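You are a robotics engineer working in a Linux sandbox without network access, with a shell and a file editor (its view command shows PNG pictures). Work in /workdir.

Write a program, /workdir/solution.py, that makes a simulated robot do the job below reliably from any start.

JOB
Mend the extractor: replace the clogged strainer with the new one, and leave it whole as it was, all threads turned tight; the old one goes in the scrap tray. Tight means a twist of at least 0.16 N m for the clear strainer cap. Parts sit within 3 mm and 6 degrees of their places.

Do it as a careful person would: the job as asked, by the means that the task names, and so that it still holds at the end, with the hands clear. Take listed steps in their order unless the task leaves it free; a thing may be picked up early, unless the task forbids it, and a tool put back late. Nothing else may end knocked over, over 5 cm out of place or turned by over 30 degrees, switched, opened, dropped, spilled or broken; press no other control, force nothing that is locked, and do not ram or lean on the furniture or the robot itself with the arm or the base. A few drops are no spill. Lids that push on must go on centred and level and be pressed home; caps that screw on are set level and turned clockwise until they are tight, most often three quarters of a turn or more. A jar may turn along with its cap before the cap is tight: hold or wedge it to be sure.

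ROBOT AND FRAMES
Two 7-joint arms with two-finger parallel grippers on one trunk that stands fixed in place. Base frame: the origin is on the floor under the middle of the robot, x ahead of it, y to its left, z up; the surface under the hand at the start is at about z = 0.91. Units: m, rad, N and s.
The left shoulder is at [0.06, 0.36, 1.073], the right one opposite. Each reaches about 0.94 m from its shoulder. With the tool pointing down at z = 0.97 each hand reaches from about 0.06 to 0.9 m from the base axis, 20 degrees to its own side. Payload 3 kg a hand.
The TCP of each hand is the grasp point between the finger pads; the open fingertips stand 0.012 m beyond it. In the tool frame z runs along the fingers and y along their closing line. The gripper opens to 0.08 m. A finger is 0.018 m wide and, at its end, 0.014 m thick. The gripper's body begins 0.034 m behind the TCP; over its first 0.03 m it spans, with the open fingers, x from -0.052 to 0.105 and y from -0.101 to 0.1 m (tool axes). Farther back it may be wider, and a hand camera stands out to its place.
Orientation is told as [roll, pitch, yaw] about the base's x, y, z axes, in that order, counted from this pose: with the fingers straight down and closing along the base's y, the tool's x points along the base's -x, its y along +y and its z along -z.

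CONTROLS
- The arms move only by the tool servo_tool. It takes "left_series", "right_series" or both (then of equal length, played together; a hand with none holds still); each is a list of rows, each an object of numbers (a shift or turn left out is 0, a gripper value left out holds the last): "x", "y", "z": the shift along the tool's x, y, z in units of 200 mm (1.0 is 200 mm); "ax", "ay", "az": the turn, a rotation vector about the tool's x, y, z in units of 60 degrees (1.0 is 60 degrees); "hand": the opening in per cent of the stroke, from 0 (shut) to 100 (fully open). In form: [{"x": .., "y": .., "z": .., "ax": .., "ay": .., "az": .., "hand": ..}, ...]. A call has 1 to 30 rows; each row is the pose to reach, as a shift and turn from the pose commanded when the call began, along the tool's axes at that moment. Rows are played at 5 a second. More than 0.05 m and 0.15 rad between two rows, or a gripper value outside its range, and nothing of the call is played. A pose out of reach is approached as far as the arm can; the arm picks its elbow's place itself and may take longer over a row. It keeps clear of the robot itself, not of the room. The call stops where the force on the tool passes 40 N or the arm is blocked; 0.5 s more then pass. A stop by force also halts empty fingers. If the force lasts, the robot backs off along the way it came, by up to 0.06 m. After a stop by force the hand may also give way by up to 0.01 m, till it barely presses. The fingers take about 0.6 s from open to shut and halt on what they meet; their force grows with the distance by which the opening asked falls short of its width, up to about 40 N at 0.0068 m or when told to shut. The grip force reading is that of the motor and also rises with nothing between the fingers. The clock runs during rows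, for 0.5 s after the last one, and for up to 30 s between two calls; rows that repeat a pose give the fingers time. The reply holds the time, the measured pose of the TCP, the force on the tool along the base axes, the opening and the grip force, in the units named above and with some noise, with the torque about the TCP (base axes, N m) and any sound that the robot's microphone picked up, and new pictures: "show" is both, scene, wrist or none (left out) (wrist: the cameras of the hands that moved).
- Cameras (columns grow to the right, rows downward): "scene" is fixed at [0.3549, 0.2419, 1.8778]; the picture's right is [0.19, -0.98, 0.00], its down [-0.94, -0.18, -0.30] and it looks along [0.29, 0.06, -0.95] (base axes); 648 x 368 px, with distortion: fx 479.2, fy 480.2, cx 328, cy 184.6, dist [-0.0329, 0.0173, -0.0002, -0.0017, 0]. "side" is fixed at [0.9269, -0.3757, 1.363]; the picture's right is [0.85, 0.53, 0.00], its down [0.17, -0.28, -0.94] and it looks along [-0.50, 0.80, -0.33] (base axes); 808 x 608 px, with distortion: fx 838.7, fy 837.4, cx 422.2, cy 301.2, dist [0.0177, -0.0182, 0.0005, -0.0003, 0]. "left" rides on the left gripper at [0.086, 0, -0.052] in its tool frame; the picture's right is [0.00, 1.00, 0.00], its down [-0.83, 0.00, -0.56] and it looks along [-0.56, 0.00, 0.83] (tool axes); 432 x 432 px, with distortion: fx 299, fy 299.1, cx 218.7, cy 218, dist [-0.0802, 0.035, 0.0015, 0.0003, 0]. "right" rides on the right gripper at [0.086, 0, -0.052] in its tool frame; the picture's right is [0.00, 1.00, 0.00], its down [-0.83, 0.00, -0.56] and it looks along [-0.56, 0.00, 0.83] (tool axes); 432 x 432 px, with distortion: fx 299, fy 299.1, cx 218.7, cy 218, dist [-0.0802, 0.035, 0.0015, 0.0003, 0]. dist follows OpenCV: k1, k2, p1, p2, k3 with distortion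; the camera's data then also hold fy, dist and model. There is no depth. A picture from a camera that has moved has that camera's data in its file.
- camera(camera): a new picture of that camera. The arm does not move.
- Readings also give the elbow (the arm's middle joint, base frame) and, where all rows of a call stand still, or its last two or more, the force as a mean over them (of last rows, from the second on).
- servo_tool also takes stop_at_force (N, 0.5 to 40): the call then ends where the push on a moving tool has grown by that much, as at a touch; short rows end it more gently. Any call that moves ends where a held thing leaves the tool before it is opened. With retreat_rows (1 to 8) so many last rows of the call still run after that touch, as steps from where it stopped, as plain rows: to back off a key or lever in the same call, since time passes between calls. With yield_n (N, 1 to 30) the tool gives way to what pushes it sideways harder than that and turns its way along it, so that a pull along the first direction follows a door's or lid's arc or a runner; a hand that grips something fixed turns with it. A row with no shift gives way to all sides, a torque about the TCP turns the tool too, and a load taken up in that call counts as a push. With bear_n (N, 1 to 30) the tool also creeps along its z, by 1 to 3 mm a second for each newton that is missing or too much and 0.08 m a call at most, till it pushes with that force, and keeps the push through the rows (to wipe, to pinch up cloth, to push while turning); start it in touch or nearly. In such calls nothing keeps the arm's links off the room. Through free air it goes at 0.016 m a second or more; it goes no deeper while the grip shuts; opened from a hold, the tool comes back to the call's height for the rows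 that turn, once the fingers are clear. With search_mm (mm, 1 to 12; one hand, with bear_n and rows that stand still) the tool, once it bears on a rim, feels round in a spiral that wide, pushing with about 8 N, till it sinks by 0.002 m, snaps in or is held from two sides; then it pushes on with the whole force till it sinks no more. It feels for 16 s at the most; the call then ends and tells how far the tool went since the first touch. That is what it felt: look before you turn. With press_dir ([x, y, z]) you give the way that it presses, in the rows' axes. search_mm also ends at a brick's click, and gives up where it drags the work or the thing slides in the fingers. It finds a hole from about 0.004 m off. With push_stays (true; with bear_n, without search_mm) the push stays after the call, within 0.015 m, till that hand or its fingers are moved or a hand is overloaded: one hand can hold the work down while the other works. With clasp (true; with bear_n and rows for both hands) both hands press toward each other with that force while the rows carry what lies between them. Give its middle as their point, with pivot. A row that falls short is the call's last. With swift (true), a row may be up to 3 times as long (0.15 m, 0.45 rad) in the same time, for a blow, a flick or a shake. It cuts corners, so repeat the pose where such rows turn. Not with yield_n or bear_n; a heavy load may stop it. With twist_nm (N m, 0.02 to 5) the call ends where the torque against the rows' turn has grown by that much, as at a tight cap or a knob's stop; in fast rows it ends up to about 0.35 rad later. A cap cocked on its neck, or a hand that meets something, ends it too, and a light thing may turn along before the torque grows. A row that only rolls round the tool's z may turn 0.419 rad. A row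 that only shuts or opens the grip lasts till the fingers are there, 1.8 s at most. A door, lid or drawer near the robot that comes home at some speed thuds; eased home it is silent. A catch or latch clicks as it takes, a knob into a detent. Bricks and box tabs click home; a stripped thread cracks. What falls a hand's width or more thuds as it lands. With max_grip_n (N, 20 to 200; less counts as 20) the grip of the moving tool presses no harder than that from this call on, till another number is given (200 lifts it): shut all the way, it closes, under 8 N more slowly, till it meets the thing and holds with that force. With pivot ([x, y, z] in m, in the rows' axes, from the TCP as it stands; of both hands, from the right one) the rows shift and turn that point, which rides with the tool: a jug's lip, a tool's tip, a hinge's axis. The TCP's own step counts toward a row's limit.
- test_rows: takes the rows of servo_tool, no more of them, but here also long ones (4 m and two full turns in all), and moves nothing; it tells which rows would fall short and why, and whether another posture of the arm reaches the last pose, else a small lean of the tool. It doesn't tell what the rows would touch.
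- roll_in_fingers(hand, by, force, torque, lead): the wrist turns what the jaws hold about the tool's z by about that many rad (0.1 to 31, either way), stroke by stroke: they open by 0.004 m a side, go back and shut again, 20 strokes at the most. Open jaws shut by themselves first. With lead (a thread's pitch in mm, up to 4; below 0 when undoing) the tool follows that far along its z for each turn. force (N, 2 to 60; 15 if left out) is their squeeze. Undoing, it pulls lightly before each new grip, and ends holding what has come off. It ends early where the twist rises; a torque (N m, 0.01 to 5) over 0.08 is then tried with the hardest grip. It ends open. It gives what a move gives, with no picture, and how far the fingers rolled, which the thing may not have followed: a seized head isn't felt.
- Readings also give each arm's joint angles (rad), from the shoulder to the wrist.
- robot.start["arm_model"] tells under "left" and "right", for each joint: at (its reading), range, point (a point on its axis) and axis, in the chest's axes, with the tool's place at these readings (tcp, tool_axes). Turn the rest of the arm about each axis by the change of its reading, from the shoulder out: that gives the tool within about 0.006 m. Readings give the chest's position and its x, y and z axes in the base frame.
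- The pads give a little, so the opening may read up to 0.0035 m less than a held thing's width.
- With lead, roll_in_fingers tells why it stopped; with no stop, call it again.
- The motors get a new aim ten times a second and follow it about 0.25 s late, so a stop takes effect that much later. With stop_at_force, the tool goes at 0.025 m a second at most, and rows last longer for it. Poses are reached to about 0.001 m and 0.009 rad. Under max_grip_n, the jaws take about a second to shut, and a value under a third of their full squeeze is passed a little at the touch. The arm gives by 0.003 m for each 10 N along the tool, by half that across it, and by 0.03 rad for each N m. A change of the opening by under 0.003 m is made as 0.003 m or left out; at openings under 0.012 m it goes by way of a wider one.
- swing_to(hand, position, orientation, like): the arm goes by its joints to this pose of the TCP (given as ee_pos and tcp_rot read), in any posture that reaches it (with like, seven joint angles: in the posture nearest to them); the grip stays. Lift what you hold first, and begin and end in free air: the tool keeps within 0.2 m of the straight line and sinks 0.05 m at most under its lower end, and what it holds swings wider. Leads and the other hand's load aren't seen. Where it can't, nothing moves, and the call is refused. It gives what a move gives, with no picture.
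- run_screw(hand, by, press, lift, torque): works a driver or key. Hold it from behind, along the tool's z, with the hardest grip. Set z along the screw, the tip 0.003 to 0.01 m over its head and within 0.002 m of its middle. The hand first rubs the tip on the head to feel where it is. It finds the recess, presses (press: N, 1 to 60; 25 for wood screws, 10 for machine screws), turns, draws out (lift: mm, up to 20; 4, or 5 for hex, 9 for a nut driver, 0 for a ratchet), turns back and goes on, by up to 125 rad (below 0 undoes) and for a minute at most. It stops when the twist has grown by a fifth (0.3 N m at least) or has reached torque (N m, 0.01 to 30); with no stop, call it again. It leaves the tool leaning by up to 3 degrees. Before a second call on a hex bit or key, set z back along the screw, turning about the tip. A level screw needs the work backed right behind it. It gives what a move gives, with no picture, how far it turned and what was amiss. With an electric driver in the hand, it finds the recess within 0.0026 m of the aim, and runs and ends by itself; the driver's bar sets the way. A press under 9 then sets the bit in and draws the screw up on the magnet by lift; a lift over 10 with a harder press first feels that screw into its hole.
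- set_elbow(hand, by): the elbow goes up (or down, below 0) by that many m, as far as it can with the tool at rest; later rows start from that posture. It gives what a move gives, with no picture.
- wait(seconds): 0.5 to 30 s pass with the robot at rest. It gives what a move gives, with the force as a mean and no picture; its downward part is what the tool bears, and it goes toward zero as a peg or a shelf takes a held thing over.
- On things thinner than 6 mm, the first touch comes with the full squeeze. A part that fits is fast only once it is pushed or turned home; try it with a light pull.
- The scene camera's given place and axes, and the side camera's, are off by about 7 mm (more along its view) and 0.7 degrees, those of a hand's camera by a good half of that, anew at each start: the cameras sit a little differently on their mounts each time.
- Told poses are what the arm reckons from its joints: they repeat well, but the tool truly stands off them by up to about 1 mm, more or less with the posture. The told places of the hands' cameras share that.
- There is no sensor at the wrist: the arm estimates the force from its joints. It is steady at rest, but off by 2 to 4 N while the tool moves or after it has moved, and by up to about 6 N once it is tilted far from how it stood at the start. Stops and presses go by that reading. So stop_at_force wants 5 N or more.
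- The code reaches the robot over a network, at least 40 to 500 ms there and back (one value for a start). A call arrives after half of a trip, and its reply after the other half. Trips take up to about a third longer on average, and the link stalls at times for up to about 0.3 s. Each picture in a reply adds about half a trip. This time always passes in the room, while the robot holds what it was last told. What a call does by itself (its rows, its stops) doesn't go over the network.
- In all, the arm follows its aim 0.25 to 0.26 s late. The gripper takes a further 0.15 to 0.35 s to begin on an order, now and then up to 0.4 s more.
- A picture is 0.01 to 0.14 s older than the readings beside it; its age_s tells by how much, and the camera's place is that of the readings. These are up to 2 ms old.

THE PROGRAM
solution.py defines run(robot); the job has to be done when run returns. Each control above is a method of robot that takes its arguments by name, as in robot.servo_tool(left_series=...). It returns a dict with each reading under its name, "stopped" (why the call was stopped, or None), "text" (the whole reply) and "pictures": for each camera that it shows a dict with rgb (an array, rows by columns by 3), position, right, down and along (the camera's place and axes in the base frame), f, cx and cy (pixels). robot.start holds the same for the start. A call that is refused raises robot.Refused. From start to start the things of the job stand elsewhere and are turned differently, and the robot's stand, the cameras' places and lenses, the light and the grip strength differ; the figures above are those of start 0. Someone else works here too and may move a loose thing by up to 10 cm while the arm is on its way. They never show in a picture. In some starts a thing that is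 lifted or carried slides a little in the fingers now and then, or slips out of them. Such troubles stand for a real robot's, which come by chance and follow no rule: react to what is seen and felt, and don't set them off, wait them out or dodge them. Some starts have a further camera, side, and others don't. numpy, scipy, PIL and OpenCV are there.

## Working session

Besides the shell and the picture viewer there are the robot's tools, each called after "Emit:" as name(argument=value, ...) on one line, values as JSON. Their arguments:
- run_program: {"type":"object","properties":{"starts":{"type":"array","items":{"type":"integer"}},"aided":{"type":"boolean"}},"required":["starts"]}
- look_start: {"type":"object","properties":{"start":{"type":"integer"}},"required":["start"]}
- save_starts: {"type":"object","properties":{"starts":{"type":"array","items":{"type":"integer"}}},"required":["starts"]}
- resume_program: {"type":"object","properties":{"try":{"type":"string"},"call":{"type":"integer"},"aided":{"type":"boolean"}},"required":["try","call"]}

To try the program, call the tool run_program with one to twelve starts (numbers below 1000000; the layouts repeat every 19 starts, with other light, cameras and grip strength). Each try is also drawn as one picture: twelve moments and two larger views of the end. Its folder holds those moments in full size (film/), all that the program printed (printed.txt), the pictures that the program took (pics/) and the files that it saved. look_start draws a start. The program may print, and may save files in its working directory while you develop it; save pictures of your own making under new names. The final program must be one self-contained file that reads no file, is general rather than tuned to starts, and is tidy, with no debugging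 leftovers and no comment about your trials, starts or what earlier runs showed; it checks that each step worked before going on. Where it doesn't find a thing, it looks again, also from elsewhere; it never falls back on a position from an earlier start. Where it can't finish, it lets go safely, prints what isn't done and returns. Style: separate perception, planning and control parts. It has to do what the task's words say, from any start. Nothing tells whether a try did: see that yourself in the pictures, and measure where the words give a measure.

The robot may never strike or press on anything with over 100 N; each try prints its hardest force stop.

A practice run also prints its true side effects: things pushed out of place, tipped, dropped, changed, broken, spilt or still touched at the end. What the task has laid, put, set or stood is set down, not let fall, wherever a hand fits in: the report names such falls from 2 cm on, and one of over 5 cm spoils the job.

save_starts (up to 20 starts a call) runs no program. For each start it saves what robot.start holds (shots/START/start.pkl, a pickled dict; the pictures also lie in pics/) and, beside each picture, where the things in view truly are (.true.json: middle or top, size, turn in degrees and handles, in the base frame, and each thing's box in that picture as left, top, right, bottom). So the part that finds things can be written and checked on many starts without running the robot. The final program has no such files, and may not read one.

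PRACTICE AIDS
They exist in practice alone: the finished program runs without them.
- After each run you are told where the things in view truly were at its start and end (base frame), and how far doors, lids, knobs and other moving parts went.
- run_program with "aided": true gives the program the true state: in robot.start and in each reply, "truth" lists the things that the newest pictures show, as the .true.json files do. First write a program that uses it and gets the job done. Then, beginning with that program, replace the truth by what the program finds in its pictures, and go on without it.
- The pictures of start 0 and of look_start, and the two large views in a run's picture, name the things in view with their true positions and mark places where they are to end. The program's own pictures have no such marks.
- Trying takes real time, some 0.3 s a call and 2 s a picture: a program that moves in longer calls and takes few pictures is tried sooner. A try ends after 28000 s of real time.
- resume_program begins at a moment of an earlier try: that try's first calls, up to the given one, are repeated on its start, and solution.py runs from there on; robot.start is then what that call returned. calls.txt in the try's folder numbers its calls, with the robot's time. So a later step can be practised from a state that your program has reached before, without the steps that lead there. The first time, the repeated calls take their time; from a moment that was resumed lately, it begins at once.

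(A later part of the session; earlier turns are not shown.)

```bash
cd /workdir; cat src/p1_view.py src/p2_outline.py src/p3_scene.py
```

```text
# ---------------------------------------------------------------------------------------------------------
# Perception
# ---------------------------------------------------------------------------------------------------------

class View:
    """A picture with its camera model. `mount_error` corrects the told place of the camera."""

    def __init__(self, picture, mount_error=None):
        self.rgb = np.ascontiguousarray(picture["rgb"])
        self.usable = np.pad(np.ones(np.array(self.rgb.shape[:2]) - 4, np.uint8), 2)
        self.cache = {}
        self.focal = np.array([picture["f"], picture.get("fy", picture["f"])])
        self.middle = np.array([picture["cx"], picture["cy"]])
        self.dist = np.array(picture.get("dist", np.zeros(5)), float)
        axes = np.array([picture["right"], picture["down"], picture["along"]]).T
        self.told_axes = Rotation.from_matrix(axes).as_matrix()
        self.told_position = np.array(picture["position"], float)
        self.correct(np.zeros(6) if mount_error is None else mount_error)

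    def correct(self, mount_error):
        self.position = self.told_position + self.told_axes @ mount_error[:3]
        self.axes = self.told_axes @ Rotation.from_rotvec(mount_error[3:]).as_matrix()

    def project(self, points):
        """Pixels of points; those behind the camera land far outside the picture."""
        local = (points - self.position) @ self.axes
        depth = np.maximum(local[..., 2], 1e-3)
        x, y = np.clip(local[..., 0] / depth, -2, 2), np.clip(local[..., 1] / depth, -2, 2)
        x = np.where(local[..., 2] > 1e-3, x, 2)
        k1, k2, p1, p2, k3 = self.dist
        r2 = x * x + y * y
        radial = 1 + r2 * (k1 + r2 * (k2 + r2 * k3))
        u = x * radial + 2 * p1 * x * y + p2 * (r2 + 2 * x * x)
        v = y * radial + p1 * (r2 + 2 * y * y) + 2 * p2 * x * y
        return np.stack([u, v], -1) * self.focal + self.middle

    def rays(self, pixels):
        matrix = np.array([[self.focal[0], 0, self.middle[0]], [0, self.focal[1], self.middle[1]], [0, 0, 1]])
        flat = cv2.undistortPoints(np.array(pixels, float).reshape(-1, 1, 2), matrix, self.dist)[:, 0]
        return unit(np.c_[flat, np.ones(len(flat))] @ self.axes.T)

    def on_level(self, pixels, height):
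        """Where the pixels' rays meet the level plane at that height."""
        rays = self.rays(pixels)
        return self.position + rays * ((height - self.position[2]) / np.minimum(rays[:, 2], -1e-3))[:, None]

    def hide(self, corners):
        """Leaves out of account what lies behind the convex body with these corners."""
        cv2.fillConvexPoly(self.usable, cv2.convexHull(self.project(corners).round().astype(np.int32)), 0)

    def shows(self, pixels):
        rows, columns = self.usable.shape
        whole = (pixels + 0.5).astype(int)
        return self.usable[whole[..., 1].clip(0, rows - 1), whole[..., 0].clip(0, columns - 1)] > 0


def hand_view(picture, mount_error, pose, opening):
    """A hand camera's view without the fingers and the shade next to their pads."""
    view = View(picture, mount_error)
    corners = np.vstack([lattice([-0.010, 0.010], [-0.003, 0.017], [-0.009, 0.014]),
                         lattice([-0.013, 0.013], [0.010, 0.040], [-0.034])]) + [0, opening / 2, 0]
    for side in (1, -1):
        view.hide(pose.to_base(corners * [1, side, 1]))
    return view


def sample(image, pixels):
    """Bilinear values of an image at an array of pixels."""
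    flat = pixels.reshape(-1, 2).astype(np.float32)
    padded = np.zeros((-(-len(flat) // 1024) * 1024, 2), np.float32)
    padded[:len(flat)] = flat
    values = cv2.remap(image, padded.reshape(-1, 1024, 2), None, cv2.INTER_LINEAR, borderMode=cv2.BORDER_REPLICATE)
    return values.reshape(len(padded), -1)[:len(flat)].reshape(pixels.shape[:-1] + image.shape[2:])
@dataclass(frozen=True)
class Part:
    """A round part. Heights count from its foot. A tone tells whether an edge is brighter (+1) or darker (-1)
    on its inner or lower side, or may look either way (0)."""
    name: str
    height: float
    radius: float
    sections: tuple          # radius, from height, to height, tone
    rings: tuple = ()        # radius, height, tone, weight: lines round the wall
    discs: tuple = ()        # radius, height, tone, side: inner circles, seen from above (+1) or below (-1)
    grip_force: float = 25.0
    tint: tuple = None       # of its head: log of red over green and of green over blue

    @property
    def width(self):
        return 2 * self.radius

    def rest_height(self, tilt):
        """Of its middle over a level support."""
        return self.height / 2 * np.abs(np.cos(tilt)) + self.radius * np.abs(np.sin(tilt))


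CAP = Part("cap", 0.050, 0.025, ((0.0253, 0.0, 0.0148, -1), (0.0250, 0.0148, 0.050, 1)),
           rings=((0.0253, 0.0148, -1, 1.0),), discs=((0.0202, 0.0485, 1, 1), (0.0202, 0.0, 0, -1)), grip_force=200.0)
NEW = Part("new strainer", 0.056, 0.0135, ((0.0133, 0.0, 0.045, 1), (0.0136, 0.045, 0.056, 0)),
           rings=((0.0135, 0.006, 1, 0.4), (0.0135, 0.045, -1, 0.7), (0.0135, 0.056, 0, 0.4)), tint=(0.05, 0.1))
OLD = Part("clogged strainer", 0.056, 0.0135, ((0.0132, 0.0, 0.045, 0), (0.0136, 0.045, 0.056, 0)),
           rings=((0.0132, 0.006, 0, 0.3), (0.0135, 0.045, 0, 0.5), (0.0135, 0.056, 0, 0.4)), tint=(0.3, 0.42))
FLANGE = Part("flange", 0.010, 0.027, ((0.0269, 0.0, 0.010, -1),))
CLOSED = Part("flange with cap", 0.060, 0.027,
              ((0.0269, 0.0, 0.0100, -1), (0.0253, 0.0100, 0.0248, -1), (0.0250, 0.0248, 0.060, 1)),
              rings=((0.0253, 0.0248, -1, 1.0),), discs=((0.0202, 0.0585, 1, 1),))
COARSE, FINE = 8, 24         # points on each line or arc of an outline


def outline(part, centres, axes, eye, n):
    """Points on the edges of a part as seen from `eye`, for many poses at once.

    Gives points, their tangents, the side that counts as outside, weights and the inside's tone."""
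    axis = axes[:, None]
    foot = centres[:, None] - axis * part.height / 2
    eye_height = ((eye - foot) * axis).sum(-1, keepdims=True)
    sideways = eye - foot - eye_height * axis + 1e-7
    front = unit(sideways)
    beside = np.cross(axis, front)
    distance = np.linalg.norm(sideways, axis=-1, keepdims=True)
    steps = ((np.arange(n) + 0.5) / n).astype(centres.dtype)[None, :, None]
    pieces = []

    def add(points, tangents, outside, length, tone):
        shape = points.shape
        pieces.append((points, np.broadcast_to(tangents, shape), np.broadcast_to(outside, shape),
                       *(np.broadcast_to(values, shape[:2] + (1,))[..., 0] for values in (length / n, tone))))

    def arc(radius, height, start, end, outside, tone, weight=1.0):
        angle = start + (end - start) * steps
        radial = np.cos(angle) * front + np.sin(angle) * beside
        add(foot + height * axis + radius * radial, np.cross(axis, radial), radial if outside is None else outside,
            weight * radius * (end - start), tone)

    def limb_angle(radius):
        return np.arccos(np.minimum(radius / distance, 1))

    for radius, low, high, tone in part.sections:
        limb = limb_angle(radius)
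        for side in (1, -1):
            radial = np.cos(limb) * front + side * np.sin(limb) * beside
            seen = np.minimum(distance / np.hypot(distance, eye_height - low), limb)
            add(foot + (low + (high - low) * steps) * axis + radius * radial, axis, radial, (high - low) * seen, tone)
    for section, height, sign in ((part.sections[0], 0.0, -1), (part.sections[-1], part.height, 1)):
        limb = limb_angle(section[0])
        faces_eye = sign * (eye_height - height) > 0
        arc(section[0], height, np.where(faces_eye, limb, -limb), np.where(faces_eye, 2 * np.pi - limb, limb),
            sign * axis, np.where(faces_eye & (sign < 0), 0, section[3]))
    for radius, height, tone, weight in part.rings:
        limb = limb_angle(radius)
        arc(radius, height, -limb, limb, axis, tone, weight)
    for radius, height, tone, side in part.discs:
        seen = np.clip(side * (eye_height - height) / np.hypot(distance, eye_height - height), 0, 1)
        arc(radius, height, 0.5 * np.pi, 1.5 * np.pi, None, tone, seen)
    return [np.concatenate(values, 1) for values in zip(*pieces)]


def edges_in_view(view, part, centres, axes, n):
    """The outline in the picture: pixels, outward normals, weights and tones."""
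    points, tangents, outside, weights, tones = outline(part, centres, axes, view.position, n)
    across = np.cross(points - view.position, tangents)
    across *= np.sign((across * outside).sum(-1, keepdims=True))
    return view.project(points), unit(across @ view.axes[:, :2]), weights, tones


def gradients(view, blur):
    """Gradients of log brightness and of two colour ratios, as contrast across an edge."""
    if blur not in view.cache:
        red, green, blue = cv2.split(np.log(cv2.GaussianBlur(view.rgb.astype(np.float32), (0, 0), 0.6) + 20))
        colour = cv2.merge([(red + green + blue) / 3, 0.6 * (red - green), 0.6 * (green - blue)])
        colour = cv2.GaussianBlur(colour, (0, 0), blur)
        scale = np.hypot(blur, 1.1) * np.sqrt(2 * np.pi) / 8
        view.cache[blur] = (cv2.Sobel(colour, -1, 1, 0, scale=scale), cv2.Sobel(colour, -1, 0, 1, scale=scale))
    return view.cache[blur]


def edge_response(view, pixels, normals, tones, blur):
    """Contrast across the expected edges, and how well the picture agrees with them (0 to 1)."""
    gx, gy = (sample(image, pixels) for image in gradients(view, blur))
    across = gx * normals[..., :1] + gy * normals[..., 1:]
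    bright = np.where(tones == 0, across[..., 0], np.maximum(-tones * across[..., 0], 0))
    contrast = bright ** 2 + across[..., 1] ** 2 + across[..., 2] ** 2
    agreement = contrast / ((gx * gx + gy * gy).sum(-1) + 0.05 ** 2)
    return np.sqrt(contrast), agreement ** 2


def score_poses(views, part, centres, axes, blur=1.0, n=COARSE):
    """How much of each pose's outline the pictures show (0 to 1)."""
    scores = np.zeros(len(centres))
    for start in range(0, len(centres), 4000):
        chunk = slice(start, start + 4000)
        for view in views:
            pixels, normals, weights, tones = edges_in_view(view, part, centres[chunk], axes[chunk], n)
            agreement = edge_response(view, pixels, normals, tones, blur)[1]
            seen = weights * view.shows(pixels)
            scores[chunk] += (agreement * seen).sum(1) / np.maximum(seen.sum(1), 0.7 * weights.sum(1) + 1e-9)
    return scores / len(views)


def measure_edges(view, part, centre, axis, reach):
    """The picture's edges within `reach` pixels of the outline: pixels, normals and weights."""
    pixels, normals, weights, tones = (one[0] for one in edges_in_view(view, part, centre[None], axis[None], FINE))
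    shifts = np.arange(-reach, reach + 0.01, 0.25)
    line = pixels[:, None] + normals[:, None] * shifts[:, None]
    contrast, agreement = edge_response(view, line, normals[:, None], tones[:, None], 0.8)
    contrast = ndimage.gaussian_filter1d(contrast, 1.5, axis=1, mode="nearest")
    peak = np.zeros(contrast.shape, bool)
    peak[:, 1:-1] = (contrast[:, 1:-1] > contrast[:, :-2]) & (contrast[:, 1:-1] >= contrast[:, 2:])
    merit = peak * agreement * np.sqrt(contrast) * np.exp(-0.5 * (shifts / (0.7 * reach)) ** 2)
    best, rows = merit.argmax(1), np.arange(len(pixels))
    weights = weights / weights.mean() * (peak * agreement)[rows, best] * view.shows(pixels)
    return line[rows, best], normals, np.sqrt(weights)


def edge_gaps(views, edges, part, centre, axis):
    """Weighted distances, in pixels, of measured edges from a pose's outline."""
    models = (view.project(outline(part, centre[None], axis[None], view.position, FINE)[0][0]) for view in views)
    return np.concatenate([weights * ((model - pixels) * normals).sum(1)
                           for model, (pixels, normals, weights) in zip(models, edges)])


def refine_pose(views, part, pose_of, sigmas):
    """Fits the outline to the pictures' edges. `pose_of` maps parameters, which have a prior of
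    0 +- `sigmas`, to a centre and an axis."""
    x = np.zeros(len(sigmas))
    for reach in (5, 3, 2):
        edges = [measure_edges(view, part, *pose_of(x * sigmas), reach) for view in views]
        x = least_squares(lambda x: np.r_[edge_gaps(views, edges, part, *pose_of(x * sigmas)), x], x,
                          loss="cauchy", f_scale=0.25 * reach, max_nfev=12).x
    return pose_of(x * sigmas)
MIN_EXTRACTOR_SCORE = 0.35
MIN_TRAY_SCORE = 0.6


def channels(view):
    return cv2.split(cv2.GaussianBlur(view.rgb.astype(np.float32), (0, 0), 1.0))


def teal_mask(view):
    red, green, blue = channels(view)
    return ((green + blue > 2.9 * red + 10) & (blue > 0.85 * green) & (blue < 1.55 * green)).astype(np.float32)


def red_mask(view):
    red, green, blue = channels(view)
    return ((red > 1.75 * green + 5) & (red > 1.75 * blue + 5)).astype(np.float32)


def rectangle_border(half, step):
    along, across = span(half[0], step), span(half[1], step)
    return np.vstack([lattice(along, [-half[1], half[1]]), lattice([-half[0], half[0]], across)])


def extractor_pattern():
    """Groups of points that are teal (+) or not (-); of a point at several heights one must be not."""
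    deck = lattice(np.arange(-0.036, 0.041, 0.0126), span(0.054, 0.012))
    deck = deck[np.linalg.norm(deck, axis=1) > 0.031]
    flange = 0.021 * heading(np.arange(0, 6.2, 0.4))[:, :2]
    lid = lattice(span(0.028, 0.028), span(0.042, 0.021)) + [TANK_MIDDLE, 0]
    around = rectangle_border(BODY_HALF + 0.006, 0.015) + [BODY_MIDDLE, 0]
    beside_tank = lattice(TANK_MIDDLE + span(0.03, 0.01), [-0.058, 0.058])
    return ((1.0, deck, [DECK]), (0.4, beside_tank, [DECK - 0.006]), (-0.35, flange, [DECK + 0.008]),
            (-0.3, lid, [TANK_TOP]), (-0.6, around, [0.005, DECK]))


def tray_pattern():
    rim = np.vstack([rectangle_border(TRAY_HALF - 0.005, 0.012), lattice(span(0.03, 0.03), span(0.025, 0.025))])
    return (1.0, rim, [TRAY_RIM]), (-1.0, rectangle_border(TRAY_HALF + 0.004, 0.012), [0.0, TRAY_RIM])


def match_pattern(view, mask, pattern, poses, counter):
    """Scores rows of x, y, yaw by how well the pattern's points agree with the mask."""
    score = np.zeros(len(poses))
    c, s = np.cos(poses[:, 2:]), np.sin(poses[:, 2:])
    for weight, points, heights in pattern:
        xy = np.stack([poses[:, :1] + c * points[:, 0] - s * points[:, 1],
                       poses[:, 1:2] + s * points[:, 0] + c * points[:, 1]], -1)
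        values = []
        for height in heights:
            pixels = view.project(at_height(xy, counter + height))
            values.append(np.where(view.shows(pixels), sample(mask, pixels), 0.5))
        score += weight * np.min(values, 0).mean(1)
    return score


def find_footprint(view, mask, pattern, counter, height, turn):
    """The best match of a pattern near the mask's biggest patches: (score, Footprint or None)."""
    count, labels, stats, middles = cv2.connectedComponentsWithStats(
        cv2.morphologyEx(mask.astype(np.uint8), cv2.MORPH_CLOSE, np.ones((7, 7))))
    mask = cv2.GaussianBlur(mask, (0, 0), 1.5)
    best = (0.0, None)
    for label in 1 + np.argsort(-stats[1:, cv2.CC_STAT_AREA])[:3]:
        middle = view.on_level(middles[label], counter + height)[0]
        area = stats[label, cv2.CC_STAT_AREA] * (np.linalg.norm(middle - view.position) / view.focal[0]) ** 2
        if not 0.0015 < area < 0.06 or middle[0] < 0.1 or np.linalg.norm(middle[:2]) > 1.3:
            continue
        poses = lattice(span(0.08, 0.01), span(0.08, 0.01), np.arange(0, turn, 0.2)) + [*middle[:2], 0]
        for step in (0.004, 0.0015, None):
            scores = match_pattern(view, mask, pattern, poses, counter)
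            pose = poses[scores.argmax()]
            if step:
                poses = pose + lattice(span(3 * step, step), span(3 * step, step), span(54 * step, 18 * step))
        if scores.max() > best[0]:
            best = (scores.max(), Footprint(pose[:2], pose[2]))
    return best


def find_extractor(view, counter):
    """The extractor's footprint, or None. One view may mistake the side on which the tank stands."""
    score, found = find_footprint(view, teal_mask(view), extractor_pattern(), counter, 0.055, 2 * np.pi)
    return found if score > MIN_EXTRACTOR_SCORE else None


def turn_extractor(views, neck, counter):
    """The footprint round a known neck that agrees best with all the views."""
    poses = lattice(neck[:1], neck[1:], np.arange(0, 2 * np.pi, 0.01))
    scores = sum(match_pattern(view, cv2.GaussianBlur(teal_mask(view), (0, 0), 3), extractor_pattern(), poses, counter)
                 for view in views)
    return Footprint(neck, poses[scores.argmax(), 2])


def find_tray(view, counter):
    score, found = find_footprint(view, red_mask(view), tray_pattern(), counter, 0.015, np.pi)
    return found if score > MIN_TRAY_SCORE else None


def counter_mask(view):
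    """The biggest smooth grey patch in the picture."""
    gx, gy = gradients(view, 2.0)
    red, green, blue = (np.log(channel + 5) for channel in channels(view))
    grey = (np.abs(red - green - 0.05) < 0.2) & (np.abs(green - blue - 0.04) < 0.2)
    smooth = (grey & ((gx * gx + gy * gy).sum(-1) < 0.085 ** 2)).astype(np.uint8)
    count, labels, stats, _ = cv2.connectedComponentsWithStats(cv2.erode(smooth, np.ones((5, 5))), connectivity=4)
    if count < 2:
        return smooth
    patch = labels == 1 + stats[1:, cv2.CC_STAT_AREA].argmax()
    return cv2.dilate(patch.astype(np.uint8), np.ones((5, 5)))


def bare_counter(views, around, counter):
    """Points of the counter that the overviews show bare, and the bare radius round each."""
    step = 0.004
    offsets = span(0.45, step)
    points = at_height(lattice(offsets, offsets) + around, counter)
    bare = np.zeros(len(points), bool)
    for view in views:
        pixels = view.project(points)
        bare |= view.shows(pixels) & (sample(counter_mask(view).astype(np.float32), pixels) > 0.5)
    specks, count = ndimage.label(~bare.reshape(len(offsets), -1))
    bare = (np.bincount(specks.ravel()) < 8)[specks] | (specks == 0)
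    room = ndimage.distance_transform_edt(bare).ravel() * step
    return points[room > 0, :2], room[room > 0]
```

```bash
cd /workdir; cat src/p4_find.py src/p5_calibrate.py; cat dev/trace.py dev/lg.sh dev/ed.py dev/x_drop.py; ls runs | tail -30
```

```text
MIN_PART_SCORE = 0.4         # where a part is expected
MIN_FOUND_SCORE = 0.47       # where it is sought
MIN_HELD_SCORE = 0.3
LEVEL_FREEDOM = np.array([0.003, 0.003, 0.0002, 0.001, 0.001, 0.1])
UPRIGHT_FREEDOM = np.array([0.003, 0.003, 0.003, 0.001, 0.001, 0.1])
HELD_FREEDOM = np.array([0.002, 0.0003, 0.002, 0.005, 0.06, 0.005])
FULL_FREEDOM = np.array([0.003, 0.003, 0.003, 0.1, 0.1, 0.1])


@dataclass
class Sighting:
    score: float
    placement: Placement

    @property
    def likely(self):
        return self.score > MIN_PART_SCORE


def head_tint(view, part, placement):
    """The colour ratios of the part's head, on the side that faces the camera."""
    toward = view.position - placement.centre
    front = unit(toward - (toward @ placement.axis) * placement.axis)
    angles, heights = lattice(span(0.6, 0.15), part.height / 2 - 0.005 + span(0.002, 0.001)).T[..., None]
    radial = np.cos(angles) * front + np.sin(angles) * np.cross(placement.axis, front)
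    pixels = view.project(placement.centre + heights * placement.axis + 0.9 * part.radius * radial)
    return -np.diff(np.log(np.median(sample(view.rgb, pixels), axis=0) + 5))


def sighting_at(views, part, centre, axis):
    placement = Placement(centre, axis)
    if part.tint and all(np.abs(head_tint(view, part, placement) - part.tint).max() > 0.19 for view in views):
        return Sighting(0.0, placement)
    return Sighting(score_poses(views, part, centre[None], axis[None], n=FINE)[0], placement)


def fit_part(views, part, centres, axes, freedom, frame=np.eye(3)):
    """Refines the best of the given poses. `freedom` tells how far it may shift and turn in the frame's axes."""
    best = score_poses(views, part, centres, axes, blur=2.0).argmax()

    def pose_of(x):
        return centres[best] + frame @ x[:3], Rotation.from_rotvec(frame @ x[3:]).apply(axes[best])

    return sighting_at(views, part, *refine_pose(views, part, pose_of, freedom))


def fit_near(views, part, placement, reach=0.012, rise=0.0):
    """A part near a placement, whose height is known to within `rise`."""
    centres = placement.centre + lattice(span(reach, 0.002), span(reach, 0.002), span(rise, 0.003))
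    return fit_part(views, part, centres, np.tile(placement.axis, (len(centres), 1)),
                    LEVEL_FREEDOM + [0, 0, rise, 0, 0, 0])


def fit_freely(views, part, placement):
    """A part near a placement that may have settled at another height or tilt. It takes several views."""
    shifts = lattice(span(0.004, 0.002), span(0.004, 0.002), span(0.012, 0.003))
    return fit_part(views, part, placement.centre + shifts, np.tile(placement.axis, (len(shifts), 1)), FULL_FREEDOM)


def fit_held(view, part, pose, hold):
    """A part between the fingers. The farther it would have slid or swivelled, the better that has to fit."""
    expected = hold.placement(pose)

    def best_within(shift, swivel):
        slides = lattice(span(shift, 0.0015), span(shift, 0.0015), span(swivel, 0.05))
        placements = [Hold(hold.x + x, hold.z + z, hold.lean + lean).placement(pose) for x, z, lean in slides]
        return fit_part([view], part, np.array([p.centre for p in placements]),
                        np.array([p.axis for p in placements]), HELD_FREEDOM, pose.axes)

    def merit(sighting):
        return (sighting.score - 0.6 * angle_between(sighting.placement.axis, expected.axis)
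                - 12 * np.linalg.norm(sighting.placement.centre - expected.centre))

    return max((best_within(*reach) for reach in ((0, 0), (0.003, 0), (0.006, 0.15), (0.012, 0.4))), key=merit)


def busy_places(views, part, scene, xy):
    """Those of the places that some view shows and that no view shows as plain."""
    shown, plain = np.zeros(len(xy), bool), np.zeros(len(xy), bool)
    centres = at_height(xy, scene.level(xy) + 0.02)
    for view in views:
        gx, gy = gradients(view, 2.0)
        to_edge = ndimage.distance_transform_edt((gx * gx + gy * gy).sum(-1) < 0.1 ** 2).astype(np.float32)
        pixels = view.project(centres)
        metres = sample(to_edge, pixels) / view.focal[0] * np.linalg.norm(centres - view.position, axis=1)
        shown |= view.shows(pixels)
        plain |= view.shows(pixels) & (metres > part.radius + 0.006)
    return xy[shown & ~plain]


def resting_poses(part, scene, xy, upright):
    """The poses in which a part can rest at these places, or only the upright ones."""
    axes = UP[None] if upright else np.vstack([UP, -UP, heading(np.arange(16) * np.pi / 8)])
    axes, xy = np.tile(axes, (len(xy), 1)), np.repeat(xy, len(axes), 0)
    return at_height(xy, scene.level(xy) + part.rest_height(np.arccos(axes[:, 2]))), axes


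def neck_poses(part, scene, xy):
    """The upright poses of a part in or on the neck, if that is among the places."""
    if not (np.linalg.norm(xy - scene.extractor.xy, axis=1) < 0.01).any():
        return [], []
    offsets = lattice(span(0.006, 0.003), span(0.006, 0.003), np.arange(0, NECK_TOP - DECK + 0.001, 0.002))
    return scene.on_neck(part, DECK).centre + offsets, np.tile(UP, (len(offsets), 1))


def leaning_poses(part, scene, xy):
    """Random poses of a part that is propped on the neck, the extractor's body or the tray."""
    random = np.random.default_rng(0)
    beside = np.array([scene.level(xy + offset) for offset in lattice(span(0.025, 0.025), span(0.025, 0.025))])
    xy = xy[(beside > scene.counter).any(0)]
    xy = np.repeat(xy, min(120, 50000 // max(len(xy), 1)), 0)
    axes = unit(random.normal(size=(len(xy), 3)) + 0.8 * UP)
    heights = scene.level(xy) + part.rest_height(np.arccos(axes[:, 2])) + random.uniform(0, 0.028, len(xy))
    return at_height(xy, heights), axes


def distinct_best(scores, centres, axes, count):
    """The numbers of the best poses that differ from one another."""
    left, chosen = np.argsort(-scores)[:3000], []
    while len(left) and len(chosen) < count:
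        chosen.append(left[0])
        left = left[(np.linalg.norm(centres[left] - centres[left[0]], axis=1) > 0.012)
                    | (axes[left] @ axes[left[0]] < 0.85)]
    return chosen


def best_sightings(views, part, centres, axes, freedom):
    """Narrows many rough poses down to a few fitted ones."""
    if not len(centres):
        return []
    random = np.random.default_rng(0)
    chosen = distinct_best(score_poses(views, part, centres, axes, blur=2.5), centres, axes, 40)
    centres, axes = centres[chosen], axes[chosen]
    for blur, scale in ((2.5, 1.0), (2.0, 0.7), (1.5, 0.4), (1.0, 0.25)):
        steps = random.normal(size=(len(centres), 60, 6)) * freedom * scale
        steps[:, 0] = 0
        tried = centres[:, None] + steps[..., :3], unit(axes[:, None] + np.cross(steps[..., 3:], axes[:, None]))
        scores = score_poses(views, part, *(values.reshape(-1, 3) for values in tried), blur).reshape(len(centres), -1)
        centres, axes = (values[np.arange(len(scores)), scores.argmax(1)] for values in tried)
    return [fit_part(views, part, centres[[i]], axes[[i]], freedom)
            for i in distinct_best(scores.max(1), centres, axes, 8)]


def search_part(views, part, scene, around, reach, upright=False):
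    """Likely sightings of a part within reach of a place, the best first. Leaning takes several views to tell."""
    xy = busy_places(views, part, scene, lattice(span(reach, 0.004), span(reach, 0.004)) + around[:2])
    sightings = best_sightings(views, part, *resting_poses(part, scene, xy, upright), LEVEL_FREEDOM)
    if len(views) > 1 and not upright:
        sightings += best_sightings(views, part, *neck_poses(part, scene, xy), UPRIGHT_FREEDOM)
        leaning = best_sightings(views, part, *leaning_poses(part, scene, xy), FULL_FREEDOM)
        sightings += [replace(sighting, score=sighting.score - 0.04) for sighting in leaning]
    return sorted((one for one in sightings if one.score > MIN_FOUND_SCORE), key=lambda one: -one.score)


def hold_differs(part, hold, other):
    """Whether two holds differ by more than one picture can be wrong."""
    foot_shift = other.x - hold.x - (other.lean - hold.lean) * part.height / 2
    return abs(foot_shift) > 0.0013 or abs(other.z - hold.z) > 0.0025 or abs(other.lean - hold.lean) > 0.05
def deck_features(view, around, level):
    """SIFT features of the picture as laid flat on a level: pixels, descriptors and directions."""
    step, half = 0.0006, 0.2
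    offsets = span(half, step)
    pixels = view.project(at_height(np.stack(np.meshgrid(offsets, offsets), -1) + around, level))
    keys, descriptors = cv2.SIFT_create(contrastThreshold=0.015).detectAndCompute(
        cv2.cvtColor(sample(view.rgb, pixels), cv2.COLOR_RGB2GRAY),
        cv2.erode(view.shows(pixels).astype(np.uint8), np.ones((15, 15))))
    small = [i for i, key in enumerate(keys) if key.size < 14]
    if len(small) < 2:
        return None
    xy = around + offsets[0] + (np.array([keys[i].pt for i in small]) - 0.25) * step
    return view.project(at_height(xy, level)), descriptors[small], np.array([keys[i].angle for i in small])


def matched_rays(views, around, level):
    """Rows of two view numbers and the two rays, in camera axes, to one and the same feature."""
    features = {i: found for i, view in enumerate(views) if (found := deck_features(view, around, level))}
    rays = {i: views[i].rays(found[0]) @ views[i].axes for i, found in features.items()}
    rows = []
    for i, j in combinations(features, 2):
        for best, second in cv2.BFMatcher().knnMatch(features[i][1], features[j][1], k=2):
            turn = (features[i][2][best.queryIdx] - features[j][2][best.trainIdx] + 180) % 360 - 180
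            if best.distance < 0.75 * second.distance and abs(turn) < 20:
                rows.append([i, j, *rays[i][best.queryIdx], *rays[j][best.trainIdx]])
    return np.unique(np.reshape(rows, (-1, 8)), axis=0)


def ray_gaps(views, matches):
    """By how many pixels each pair of matched rays miss each other."""
    first, second = matches[:, 0].astype(int), matches[:, 1].astype(int)
    axes, positions = np.array([view.axes for view in views]), np.array([view.position for view in views])
    a = np.einsum("nij,nj->ni", axes[first], matches[:, 2:5])
    b = np.einsum("nij,nj->ni", axes[second], matches[:, 5:8])
    baseline, normal = positions[second] - positions[first], np.cross(a, b)
    squared = (normal * normal).sum(1) + 1e-12
    ranges = [(np.cross(baseline, ray) * normal).sum(1) / squared for ray in (a, b)]
    return (baseline * normal).sum(1) / np.sqrt(squared) / (np.hypot(*ranges) + 1e-6) * views[0].focal[0]


def calibrate_mount(views, around, counter):
    """The hand camera's mounting error and the closed cap's place, from views all round the cap.

    Matched rays have to meet, and the cap's outline, whose size is known, has to fit in every view."""
    matches = matched_rays(views, around, counter + DECK)
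    sigmas = np.repeat([0.004, 0.008], 3)

    def mount_misfit(x):
        for view in views:
            view.correct(x * sigmas)
        return np.r_[ray_gaps(views, matches), 0.3 * x]

    def whole_misfit(x):
        return np.r_[mount_misfit(x[:6]), edge_gaps(views, edges, CLOSED, centre + 0.003 * x[6:], UP)]

    x = np.zeros(9)
    for scale in (4, 1, 0.4):
        x[:6] = least_squares(mount_misfit, x[:6], loss="cauchy", f_scale=scale).x
    mount_misfit(x[:6])
    guess = Placement(at_height(around, counter + DECK + CLOSED.height / 2), UP)
    centre = fit_near(views, CLOSED, guess, reach=0.028, rise=0.006).placement.centre
    for reach in (5, 3, 2):
        edges = [measure_edges(view, CLOSED, centre + 0.003 * x[6:], UP, reach) for view in views]
        x = least_squares(whole_misfit, x, loss="cauchy", f_scale=0.5).x
        mount_misfit(x[:6])
    return x[:6] * sigmas, sighting_at(views, CLOSED, centre + 0.003 * x[6:], UP)
import sys, time, traceback, pickle, functools
np.set_printoptions(precision=4, suppress=True, linewidth=200)
LOG = open('log.txt', 'w', buffering=1)
STATE = {}
def note(*a): print('%6.1f' % STATE['job'].arm.readings.get('clock', 0), *a, file=LOG)
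def brief(v):
    if isinstance(v, Sighting): return 'S(%.2f %s tilt %.0f az %.0f)' % (v.score, v.placement.centre, np.degrees(v.placement.tilt), np.degrees(v.placement.azimuth))
    if isinstance(v, Pose): return 'P(%s y%.2f p%.2f)' % (v.position, v.yaw, v.pitch)
    if isinstance(v, Part): return v.name
    if isinstance(v, View): return 'view'
    if isinstance(v, (list, tuple)): return '[%d: %s]' % (len(v), ' '.join(brief(x) for x in v[:2]))
    if isinstance(v, float): return '%.4f' % v
    return str(v)[:90] if isinstance(v, (np.ndarray, str, bool, int, Footprint)) or v is None else ''
def traced(f, name, extra=None):
    @functools.wraps(f)
    def g(*a, **k):
        t = time.time()
        try: r = f(*a, **k)
        except Setback as e:
            note(name, 'SETBACK', e); raise
        note(name, ' '.join(brief(x) for x in a if isinstance(x, Part)), '->', brief(r), extra(a[0]) if extra else '', '(%.0fs)' % (time.time() - t)); return r
    return g
def hs(h):
    a = h.arm
    return '| %s w %.4f F %s Tz %.2f %s' % (brief(a.pose), a.opening, a.reading('contact_force').round(1), a.reading('ft_torque')[2], 'hold %.4f %.4f %.3f foot %.4f' % (h.hold.x, h.hold.z, h.hold.lean, h.foot_height) if h.part else '')
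for n in ('find_extractor', 'grasps', 'end_grasps', 'set_down_poses', 'find_tray', 'fit_near', 'fit_held', 'fit_freely', 'search_part', 'calibrate_mount', 'turn_extractor', 'free_spots'):
    globals()[n] = traced(globals()[n], n)
for n in ('first_reached', 'grip', 'release', 'check_hold', 'lift', 'lower', 'feel_for_opening', 'cap_is_free', 'start_thread', 'nip_up', 'regrip_cap', 'recover', 'shift_by_ends', 'let_go_below'):
    setattr(Hand, n, traced(getattr(Hand, n), n, hs))
_play = Arm.play
def play(self, poses, opening=None, **k):
    r = _play(self, poses, opening, **k)
    heard = [l for l in self.readings['text'].split('\n') if l.startswith('heard')]
    if r or heard: note('  stop', r, heard, brief(self.pose), self.reading('contact_force'))
    if len(poses) == 1 and STATE['job'].hand.part is CAP and abs(self.pose.position[2] - 1.035) < .004: print('%.2f' % self.reading('ft_torque')[2], end=' ', file=LOG)
    return r
Arm.play = play
def run(robot):
    job = STATE['job'] = Job(robot)
    if 'prepare_test' in globals(): prepare_test(robot, job)
    t = time.time()
    try: job.run()
    except Exception:
        traceback.print_exc(file=LOG); print(traceback.format_exc()[-600:])
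    note('end', '%.0fs real' % (time.time() - t))
#!/bin/bash
# usage: lg.sh run from_pattern nlines
sed -n "/$2/,\$p" /workdir/runs/$1/log.txt | grep -v "regrip_cap\|cap_is_free" | sed 's/; the commanded pose.*\] P/ P/; s/the force on the tool changed by as much as was asked/touch/; s/(left hand)//; s/  */ /g' | cut -c1-${4:-210} | head -$3
def sub(f,a,b):
    f='/workdir/src/'+f; s=open(f).read(); assert s.count(a)==1,(f,a,s.count(a)); open(f,'w').write(s.replace(a,b))
def prepare_test(robot, job):
    rng = np.random.default_rng(int(robot.start['pictures']['left']['rgb'].astype(np.int64).sum()))
    cases = CASES if 'CASES' in globals() else [0, 1, 2, 3]
    plan = {int(k): float(rng.choice([0, 0, .25, .45, .65, 1.])) for k in rng.choice(cases, min(2, len(cases)), replace=False)}
    print('PLAN', plan)
    stage = {'k': -1}
    for k, n in enumerate(['take_cap_off', 'discard_old_strainer', 'insert_new_strainer', 'screw_cap_on']):
        def wrap(f, k):
            def g():
                stage['k'] = k; return f()
            return g
        setattr(job, n, wrap(getattr(job, n), k))
    travel = job.hand.travel
    def forced(goal, opening=None):
        h = job.hand
        if h.part and stage['k'] in plan:
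            share = plan.pop(stage['k'])
            poses = through(h.route_to(goal)); n = int(round(share * len(poses)))
            if n: h.arm.play(poses[:n])
            rest = poses[n:n + 2] if share else []
            rest = rest + [(rest or [h.arm.pose])[-1]] * 3
            h.arm.play(rest, h.part.width + .007)
            note('FORCED DROP', h.part.name, share, brief(h.arm.pose))
            h.arm.set_fingers(0.0)
            raise Setback('forced drop')
        return travel(goal, opening)
    job.hand.travel = forced
011_start6
011_start9
012_start0
013_start201
013_start202
013_start203
013_start204
013_start205
013_start206
013_start207
013_start208
014_start205
015_start209
015_start210
015_start211
015_start212
015_start213
015_start214
016_start215
016_start216
016_start217
016_start218
016_start219
016_start224
016_start227
016_start229
016_start230
016_start231
016_start232
016_start233
```

```bash
cd /workdir; for s in 229 232; do echo == $s; cat runs/016_start$s/printed.txt | head; done; grep -n "SETBACK\|recover" runs/016_start229/log.txt runs/016_start232/log.txt | cut -c1-200; dev/lg.sh 016_start229 "grip new" 30 230
```

```text
== 229
Setback: the new strainer is not seated.
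The extractor is mended.
== 232
Setback: the cap is not where it was.
Setback: the cap has to be taken anew.
The extractor is mended.
runs/016_start229/log.txt:71: 286.9 recover  -> None | P([0.6787 0.3918 1.0843] y0.20 p0.00) w 0.0507 F [ 0.  -1.3  1.5] Tz -0.05  (2s)
runs/016_start232/log.txt:75: 326.9 recover  -> None | P([0.5968 0.4038 0.9826] y0.00 p0.00) w 0.0737 F [-0.8 -0.1  1.4] Tz 0.13  (2s)
runs/016_start232/log.txt:96: 452.4 recover  -> None | P([0.5973 0.4034 1.0036] y0.20 p-0.60) w 0.0737 F [-1.6  0.2 -1.8] Tz -0.10  (2s)
 262.1 grip new strainer -> None | P([0.549 0.4491 0.9546] y-0.00 p0.00) w 0.0265 F [1.1 0.1 0.4] Tz 0.03 hold -0.0008 0.0171 0.000 foot -0.0005 (4s)
 265.6 lift -> None | P([0.5489 0.4486 0.9887] y-0.00 p0.00) w 0.0265 F [-0.3 0.2 -0.1] Tz -0.08 hold -0.0008 0.0171 0.000 foot 0.0336 (4s)
 269.0 fit_held new strainer -> S(0.68 [0.6814 0.3945 1.0723] tilt 1 az -13) (1s)
 269.0 check_hold -> view | P([0.6797 0.3928 1.0895] y0.20 p0.00) w 0.0265 F [ 0.2 0.2 -0.3] Tz 0.10 hold -0.0008 0.0171 0.000 foot 0.1344 (2s)
 269.0 fit_near flange -> S(0.87 [0.6799 0.3929 0.99 ] tilt 0 az -157) (0s)
 272.4 fit_held new strainer -> S(0.70 [0.6806 0.3941 1.0475] tilt 1 az 18) (2s)
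 272.4 check_hold -> view | P([0.6791 0.393 1.0645] y0.20 p0.00) w 0.0265 F [ 0.3 0.4 -0.1] Tz 0.00 hold -0.0008 0.0171 0.000 foot 0.1094 (3s)
 281.1 stop stopped in row 21 : touch P([0.6793 0.3921 1.0296] y0.20 p0.00) [-0.3 0.8 1.1]
 281.1 lower -> -0.0005 | P([0.6793 0.3921 1.0296] y0.20 p0.00) w 0.0265 F [-0.3 0.8 1.1] Tz 0.09 hold -0.0008 0.0171 0.000 foot 0.0745 (15s)
 284.0 release -> None | P([0.6785 0.3917 1.0847] y0.20 p0.00) w 0.0507 F [-0.2 -1.4 1.7] Tz -0.04 (2s)
 284.0 fit_near flange -> S(0.60 [0.6765 0.3933 0.99 ] tilt 0 az -61) (0s)
 284.0 fit_near new strainer -> S(0.69 [0.6795 0.393 1.0124] tilt 0 az -107) (1s)
 286.9 recover -> None | P([0.6787 0.3918 1.0843] y0.20 p0.00) w 0.0507 F [ 0. -1.3 1.5] Tz -0.05 (2s)
 286.9 grasps new strainer -> [153: P([0.6795 0.393 1.0294] y0.80 p0.00) P([0.6795 0.393 1.0294] y1.10 p0.00)] (1s)
 286.9 first_reached -> P([0.6795 0.393 1.0294] y0.80 p0.00) | P([0.6787 0.3918 1.0843] y0.20 p0.00) w 0.0507 F [ 0. -1.3 1.5] Tz -0.05 (1s)
 290.6 fit_near new strainer -> S(0.71 [0.6794 0.3927 1.0133] tilt 0 az -85) (1s)
 293.1 fit_near new strainer -> S(0.62 [0.6801 0.3932 1.0126] tilt 0 az -96) (1s)
 300.3 fit_near new strainer -> S(0.58 [0.6804 0.3937 1.0126] tilt 1 az 89) (0s)
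 304.5 grip new strainer -> None | P([0.6802 0.3935 1.0297] y0.81 p-0.00) w 0.0270 F [-0.7 1.8 1.8] Tz 0.17 hold 0.0003 0.0171 -0.002 foot 0.0746 (4s)
 308.0 lift -> None | P([0.6801 0.3932 1.0639] y0.81 p-0.00) w 0.0270 F [-0.6 2.1 0.4] Tz 0.05 hold 0.0003 0.0171 -0.002 foot 0.1088 (4s)
 310.8 fit_held new strainer -> S(0.69 [0.6773 0.3935 1.0725] tilt 1 az 34) (1s)
 310.8 check_hold -> view | P([0.6772 0.3927 1.0901] y0.19 p-0.00) w 0.0270 F [-0.2 0.3 0.4] Tz -0.23 hold 0.0003 0.0171 -0.002 foot 0.1350 (2s)
 310.8 fit_near flange -> S(0.82 [0.6803 0.3928 0.9886] tilt 0 az 67) (0s)
 314.1 fit_held new strainer -> S(0.73 [0.6798 0.394 1.0465] tilt 1 az 38) (2s)
 314.1 check_hold -> view | P([0.6799 0.3934 1.0634] y0.20 p-0.00) w 0.0270 F [ 1.2 -0.3 1.2] Tz 0.07 hold 0.0003 0.0171 -0.002 foot 0.1083 (3s)
 322.6 stop stopped in row 20 : touch P([0.6802 0.3928 1.0296] y0.19 p-0.00) [-0.3 0.5 2. ]
 322.6 lower -> -0.0005 | P([0.6802 0.3928 1.0296] y0.19 p-0.00) w 0.0270 F [-0.3 0.5 2. ] Tz 0.04 hold 0.0003 0.0171 -0.002 foot 0.0745 (13s)
 325.6 release -> None | P([0.68 0.3925 1.0844] y0.19 p0.01) w 0.0510 F [-0.1 1. -0.1] Tz -0.02 (2s)
 325.6 fit_near flange -> S(0.72 [0.6799 0.3927 0.99 ] tilt 0 az 174) (0s)
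 325.6 fit_near new strainer -> S(0.68 [0.679 0.3934 1.0124] tilt 0 az -139) (0s)
```

```bash
cd /workdir; dev/lg.sh 016_start232 "release.*" 70 230 | tail -48
```

```text
 267.0 first_reached -> P([0.5828 0.2786 0.9549] y0.20 p0.00) | P([0.705 0.2708 1.0144] y1.01 p-0.01) w 0.0506 F [-0.3 -0.9 -0.4] Tz 0.07 (1s)
 272.5 fit_near new strainer -> S(0.86 [0.5832 0.2791 0.9369] tilt 0 az -129) (0s)
 275.6 fit_near new strainer -> S(0.85 [0.5832 0.2792 0.9372] tilt 0 az -136) (0s)
 286.4 fit_near new strainer -> S(0.86 [0.5836 0.2792 0.9379] tilt 0 az -135) (0s)
 291.5 grip new strainer -> None | P([0.5832 0.2793 0.9547] y0.20 p-0.00) w 0.0269 F [-0.1 -1.9 0.9] Tz 0.14 hold 0.0000 0.0175 -0.001 foot -0.0008 (4s)
 295.4 lift -> None | P([0.5832 0.2792 0.9889] y0.20 p-0.00) w 0.0269 F [ 0.6 -0.8 -1.3] Tz -0.02 hold 0.0000 0.0175 -0.001 foot 0.0334 (4s)
 298.6 fit_held new strainer -> S(0.70 [0.7302 0.391 1.0723] tilt 1 az 1) (3s)
 298.6 check_hold -> view | P([0.7302 0.3902 1.0902] y0.20 p0.01) w 0.0267 F [-1. -1.3 0. ] Tz -0.01 hold 0.0000 0.0175 -0.001 foot 0.1347 (5s)
 298.6 fit_near flange -> S(0.86 [0.7285 0.3912 0.9899] tilt 0 az 97) (0s)
 302.3 fit_held new strainer -> S(0.71 [0.7289 0.3919 1.0468] tilt 1 az 25) (3s)
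 302.3 check_hold -> view | P([0.7284 0.3915 1.0645] y0.20 p-0.00) w 0.0267 F [-0.1 -0.8 1.4] Tz 0.22 hold 0.0000 0.0175 -0.001 foot 0.1090 (4s)
 311.9 stop stopped in row 21 : touch P([0.7289 0.3913 1.0299] y0.20 p-0.00) [-0.5 -1.6 -0.1]
 311.9 lower -> -0.0006 | P([0.7289 0.3913 1.0299] y0.20 p-0.00) w 0.0267 F [-0.5 -1.6 -0.1] Tz 0.07 hold 0.0000 0.0175 -0.001 foot 0.0744 (17s)
 315.4 release -> None | P([0.7282 0.3912 1.0845] y0.20 p-0.00) w 0.0506 F [-0.7 -1.3 -0.2] Tz 0.16 (3s)
 315.4 fit_near flange -> S(0.72 [0.7289 0.3911 0.9899] tilt 0 az 11) (0s)
 315.4 fit_near new strainer -> S(0.65 [0.7284 0.3915 1.0123] tilt 0 az -168) (0s)
 315.4 grasps cap -> [45: P([0.5968 0.4034 0.9489] y0.00 p0.00) P([0.5968 0.4034 0.9489] y0.20 p-0.10)] (1s)
 315.4 first_reached -> P([0.5968 0.4034 0.9489] y0.00 p0.00) | P([0.7282 0.3912 1.0845] y0.20 p-0.00) w 0.0506 F [-0.7 -1.3 -0.2] Tz 0.16 (1s)
 320.5 fit_near cap -> S(0.83 [0.5967 0.4036 0.9346] tilt 0 az 104) (1s)
 323.5 fit_near cap -> S(0.13 [0.5872 0.4119 0.9346] tilt 0 az 105) (1s)
 326.9 recover -> None | P([0.5968 0.4038 0.9826] y0.00 p0.00) w 0.0737 F [-0.8 -0.1 1.4] Tz 0.13 (2s)
 331.3 find_extractor -> Footprint(xy=array([0.7304, 0.3907]), yaw=np.float64(1.546)) (0s)
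 331.3 find_tray -> Footprint(xy=array([0.707 , 0.2736]), yaw=np.float64(1.6)) (0s)
 348.5 search_part cap -> [1: S(0.79 [0.605 0.4791 0.935 ] tilt 0 az 103)] (28s)
 382.2 search_part cap -> [1: S(0.81 [0.605 0.479 0.9346] tilt 0 az 57)] (31s)
 382.2 grasps cap -> [3: P([0.605 0.479 0.9486] y0.80 p-0.60) P([0.605 0.479 0.9486] y-2.40 p0.90)] (1s)
 382.2 first_reached -> P([0.605 0.479 0.9486] y0.80 p-0.60) | P([0.6185 0.422 1.0989] y1.80 p0.00) w 0.0798 F [ 0.4 -2.2 -1.4] Tz 0.08 (12s)
 409.8 fit_near cap -> S(0.78 [0.6047 0.4791 0.9344] tilt 0 az 51) (0s)
 412.9 fit_near cap -> S(0.75 [0.6048 0.4792 0.9346] tilt 0 az 49) (0s)
 422.4 fit_near cap -> S(0.64 [0.6045 0.4792 0.9345] tilt 1 az 4) (0s)
 426.7 grip cap -> None | P([0.6045 0.4794 0.9491] y0.80 p-0.60) w 0.0498 F [-1.5 -0.2 -0.8] Tz 0.07 hold 0.0081 0.0120 -0.601 foot -0.0004 (4s)
 430.6 lift -> None | P([0.6049 0.4796 0.983 ] y0.80 p-0.60) w 0.0498 F [ 0.4 -0.5 -2.6] Tz 0.05 hold 0.0081 0.0120 -0.601 foot 0.0335 (5s)
 430.6 free_spots cap -> [8: [0.5973 0.4037] [0.5973 0.4557]] (0s)
 430.6 set_down_poses cap -> [33: P([0.5973 0.4037 0.9495] y0.20 p-0.60) P([0.5973 0.4037 0.9495] y-0.10 p-0.60)] (1s)
 430.6 first_reached -> P([0.5973 0.4037 0.9495] y0.20 p-0.60) | P([0.6049 0.4796 0.983 ] y0.80 p-0.60) w 0.0498 F [ 0.4 -0.5 -2.6] Tz 0.05 hold 0.0081 0.0120 -0.601 foot 0.0335 (3s)
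 436.0 fit_held cap -> S(0.59 [0.5965 0.4037 0.9693] tilt 0 az 59) (1s)
 436.0 check_hold -> view | P([0.5966 0.4033 0.9837] y0.20 p-0.60) w 0.0498 F [ 1.1 -0.9 0.2] Tz 0.03 hold 0.0081 0.0120 -0.601 foot 0.0342 (2s)
 445.6 stop stopped in row 21 : touch P([0.5978 0.4036 0.9493] y0.20 p-0.60) [ 1. -1.2 0.4]
 445.6 lower -> -0.0002 | P([0.5978 0.4036 0.9493] y0.20 p-0.60) w 0.0498 F [ 1. -1.2 0.4] Tz 0.01 hold 0.0081 0.0120 -0.601 foot -0.0002 (19s)
 449.1 release -> None | P([0.5971 0.4033 1.0035] y0.19 p-0.60) w 0.0737 F [-1.7 0. -1.6] Tz -0.08 (3s)
 449.1 fit_near cap -> S(0.82 [0.5971 0.4038 0.9348] tilt 0 az 99) (0s)
 452.4 recover -> None | P([0.5973 0.4034 1.0036] y0.20 p-0.60) w 0.0737 F [-1.6 0.2 -1.8] Tz -0.10 (2s)
 456.8 find_extractor -> Footprint(xy=array([0.7307, 0.3895]), yaw=np.float64(1.5730000000000002)) (1s)
 456.8 find_tray -> Footprint(xy=array([0.7066, 0.2737]), yaw=np.float64(1.6)) (0s)
 474.0 search_part cap -> [1: S(0.84 [0.5975 0.4038 0.9345] tilt 0 az 71)] (17s)
 474.0 grasps cap -> [44: P([0.5975 0.4038 0.9485] y0.00 p0.00) P([0.5975 0.4038 0.9485] y0.20 p-0.10)] (1s)
 474.0 first_reached -> P([0.5975 0.4038 0.9485] y0.00 p0.00) | P([0.6101 0.3464 1.099 ] y1.80 p0.00) w 0.0798 F [ 0.3 -2. 0.8] Tz 0.06 (9s)
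 498.6 fit_near cap -> S(0.85 [0.5975 0.4039 0.9346] tilt 0 az 68) (0s)
```

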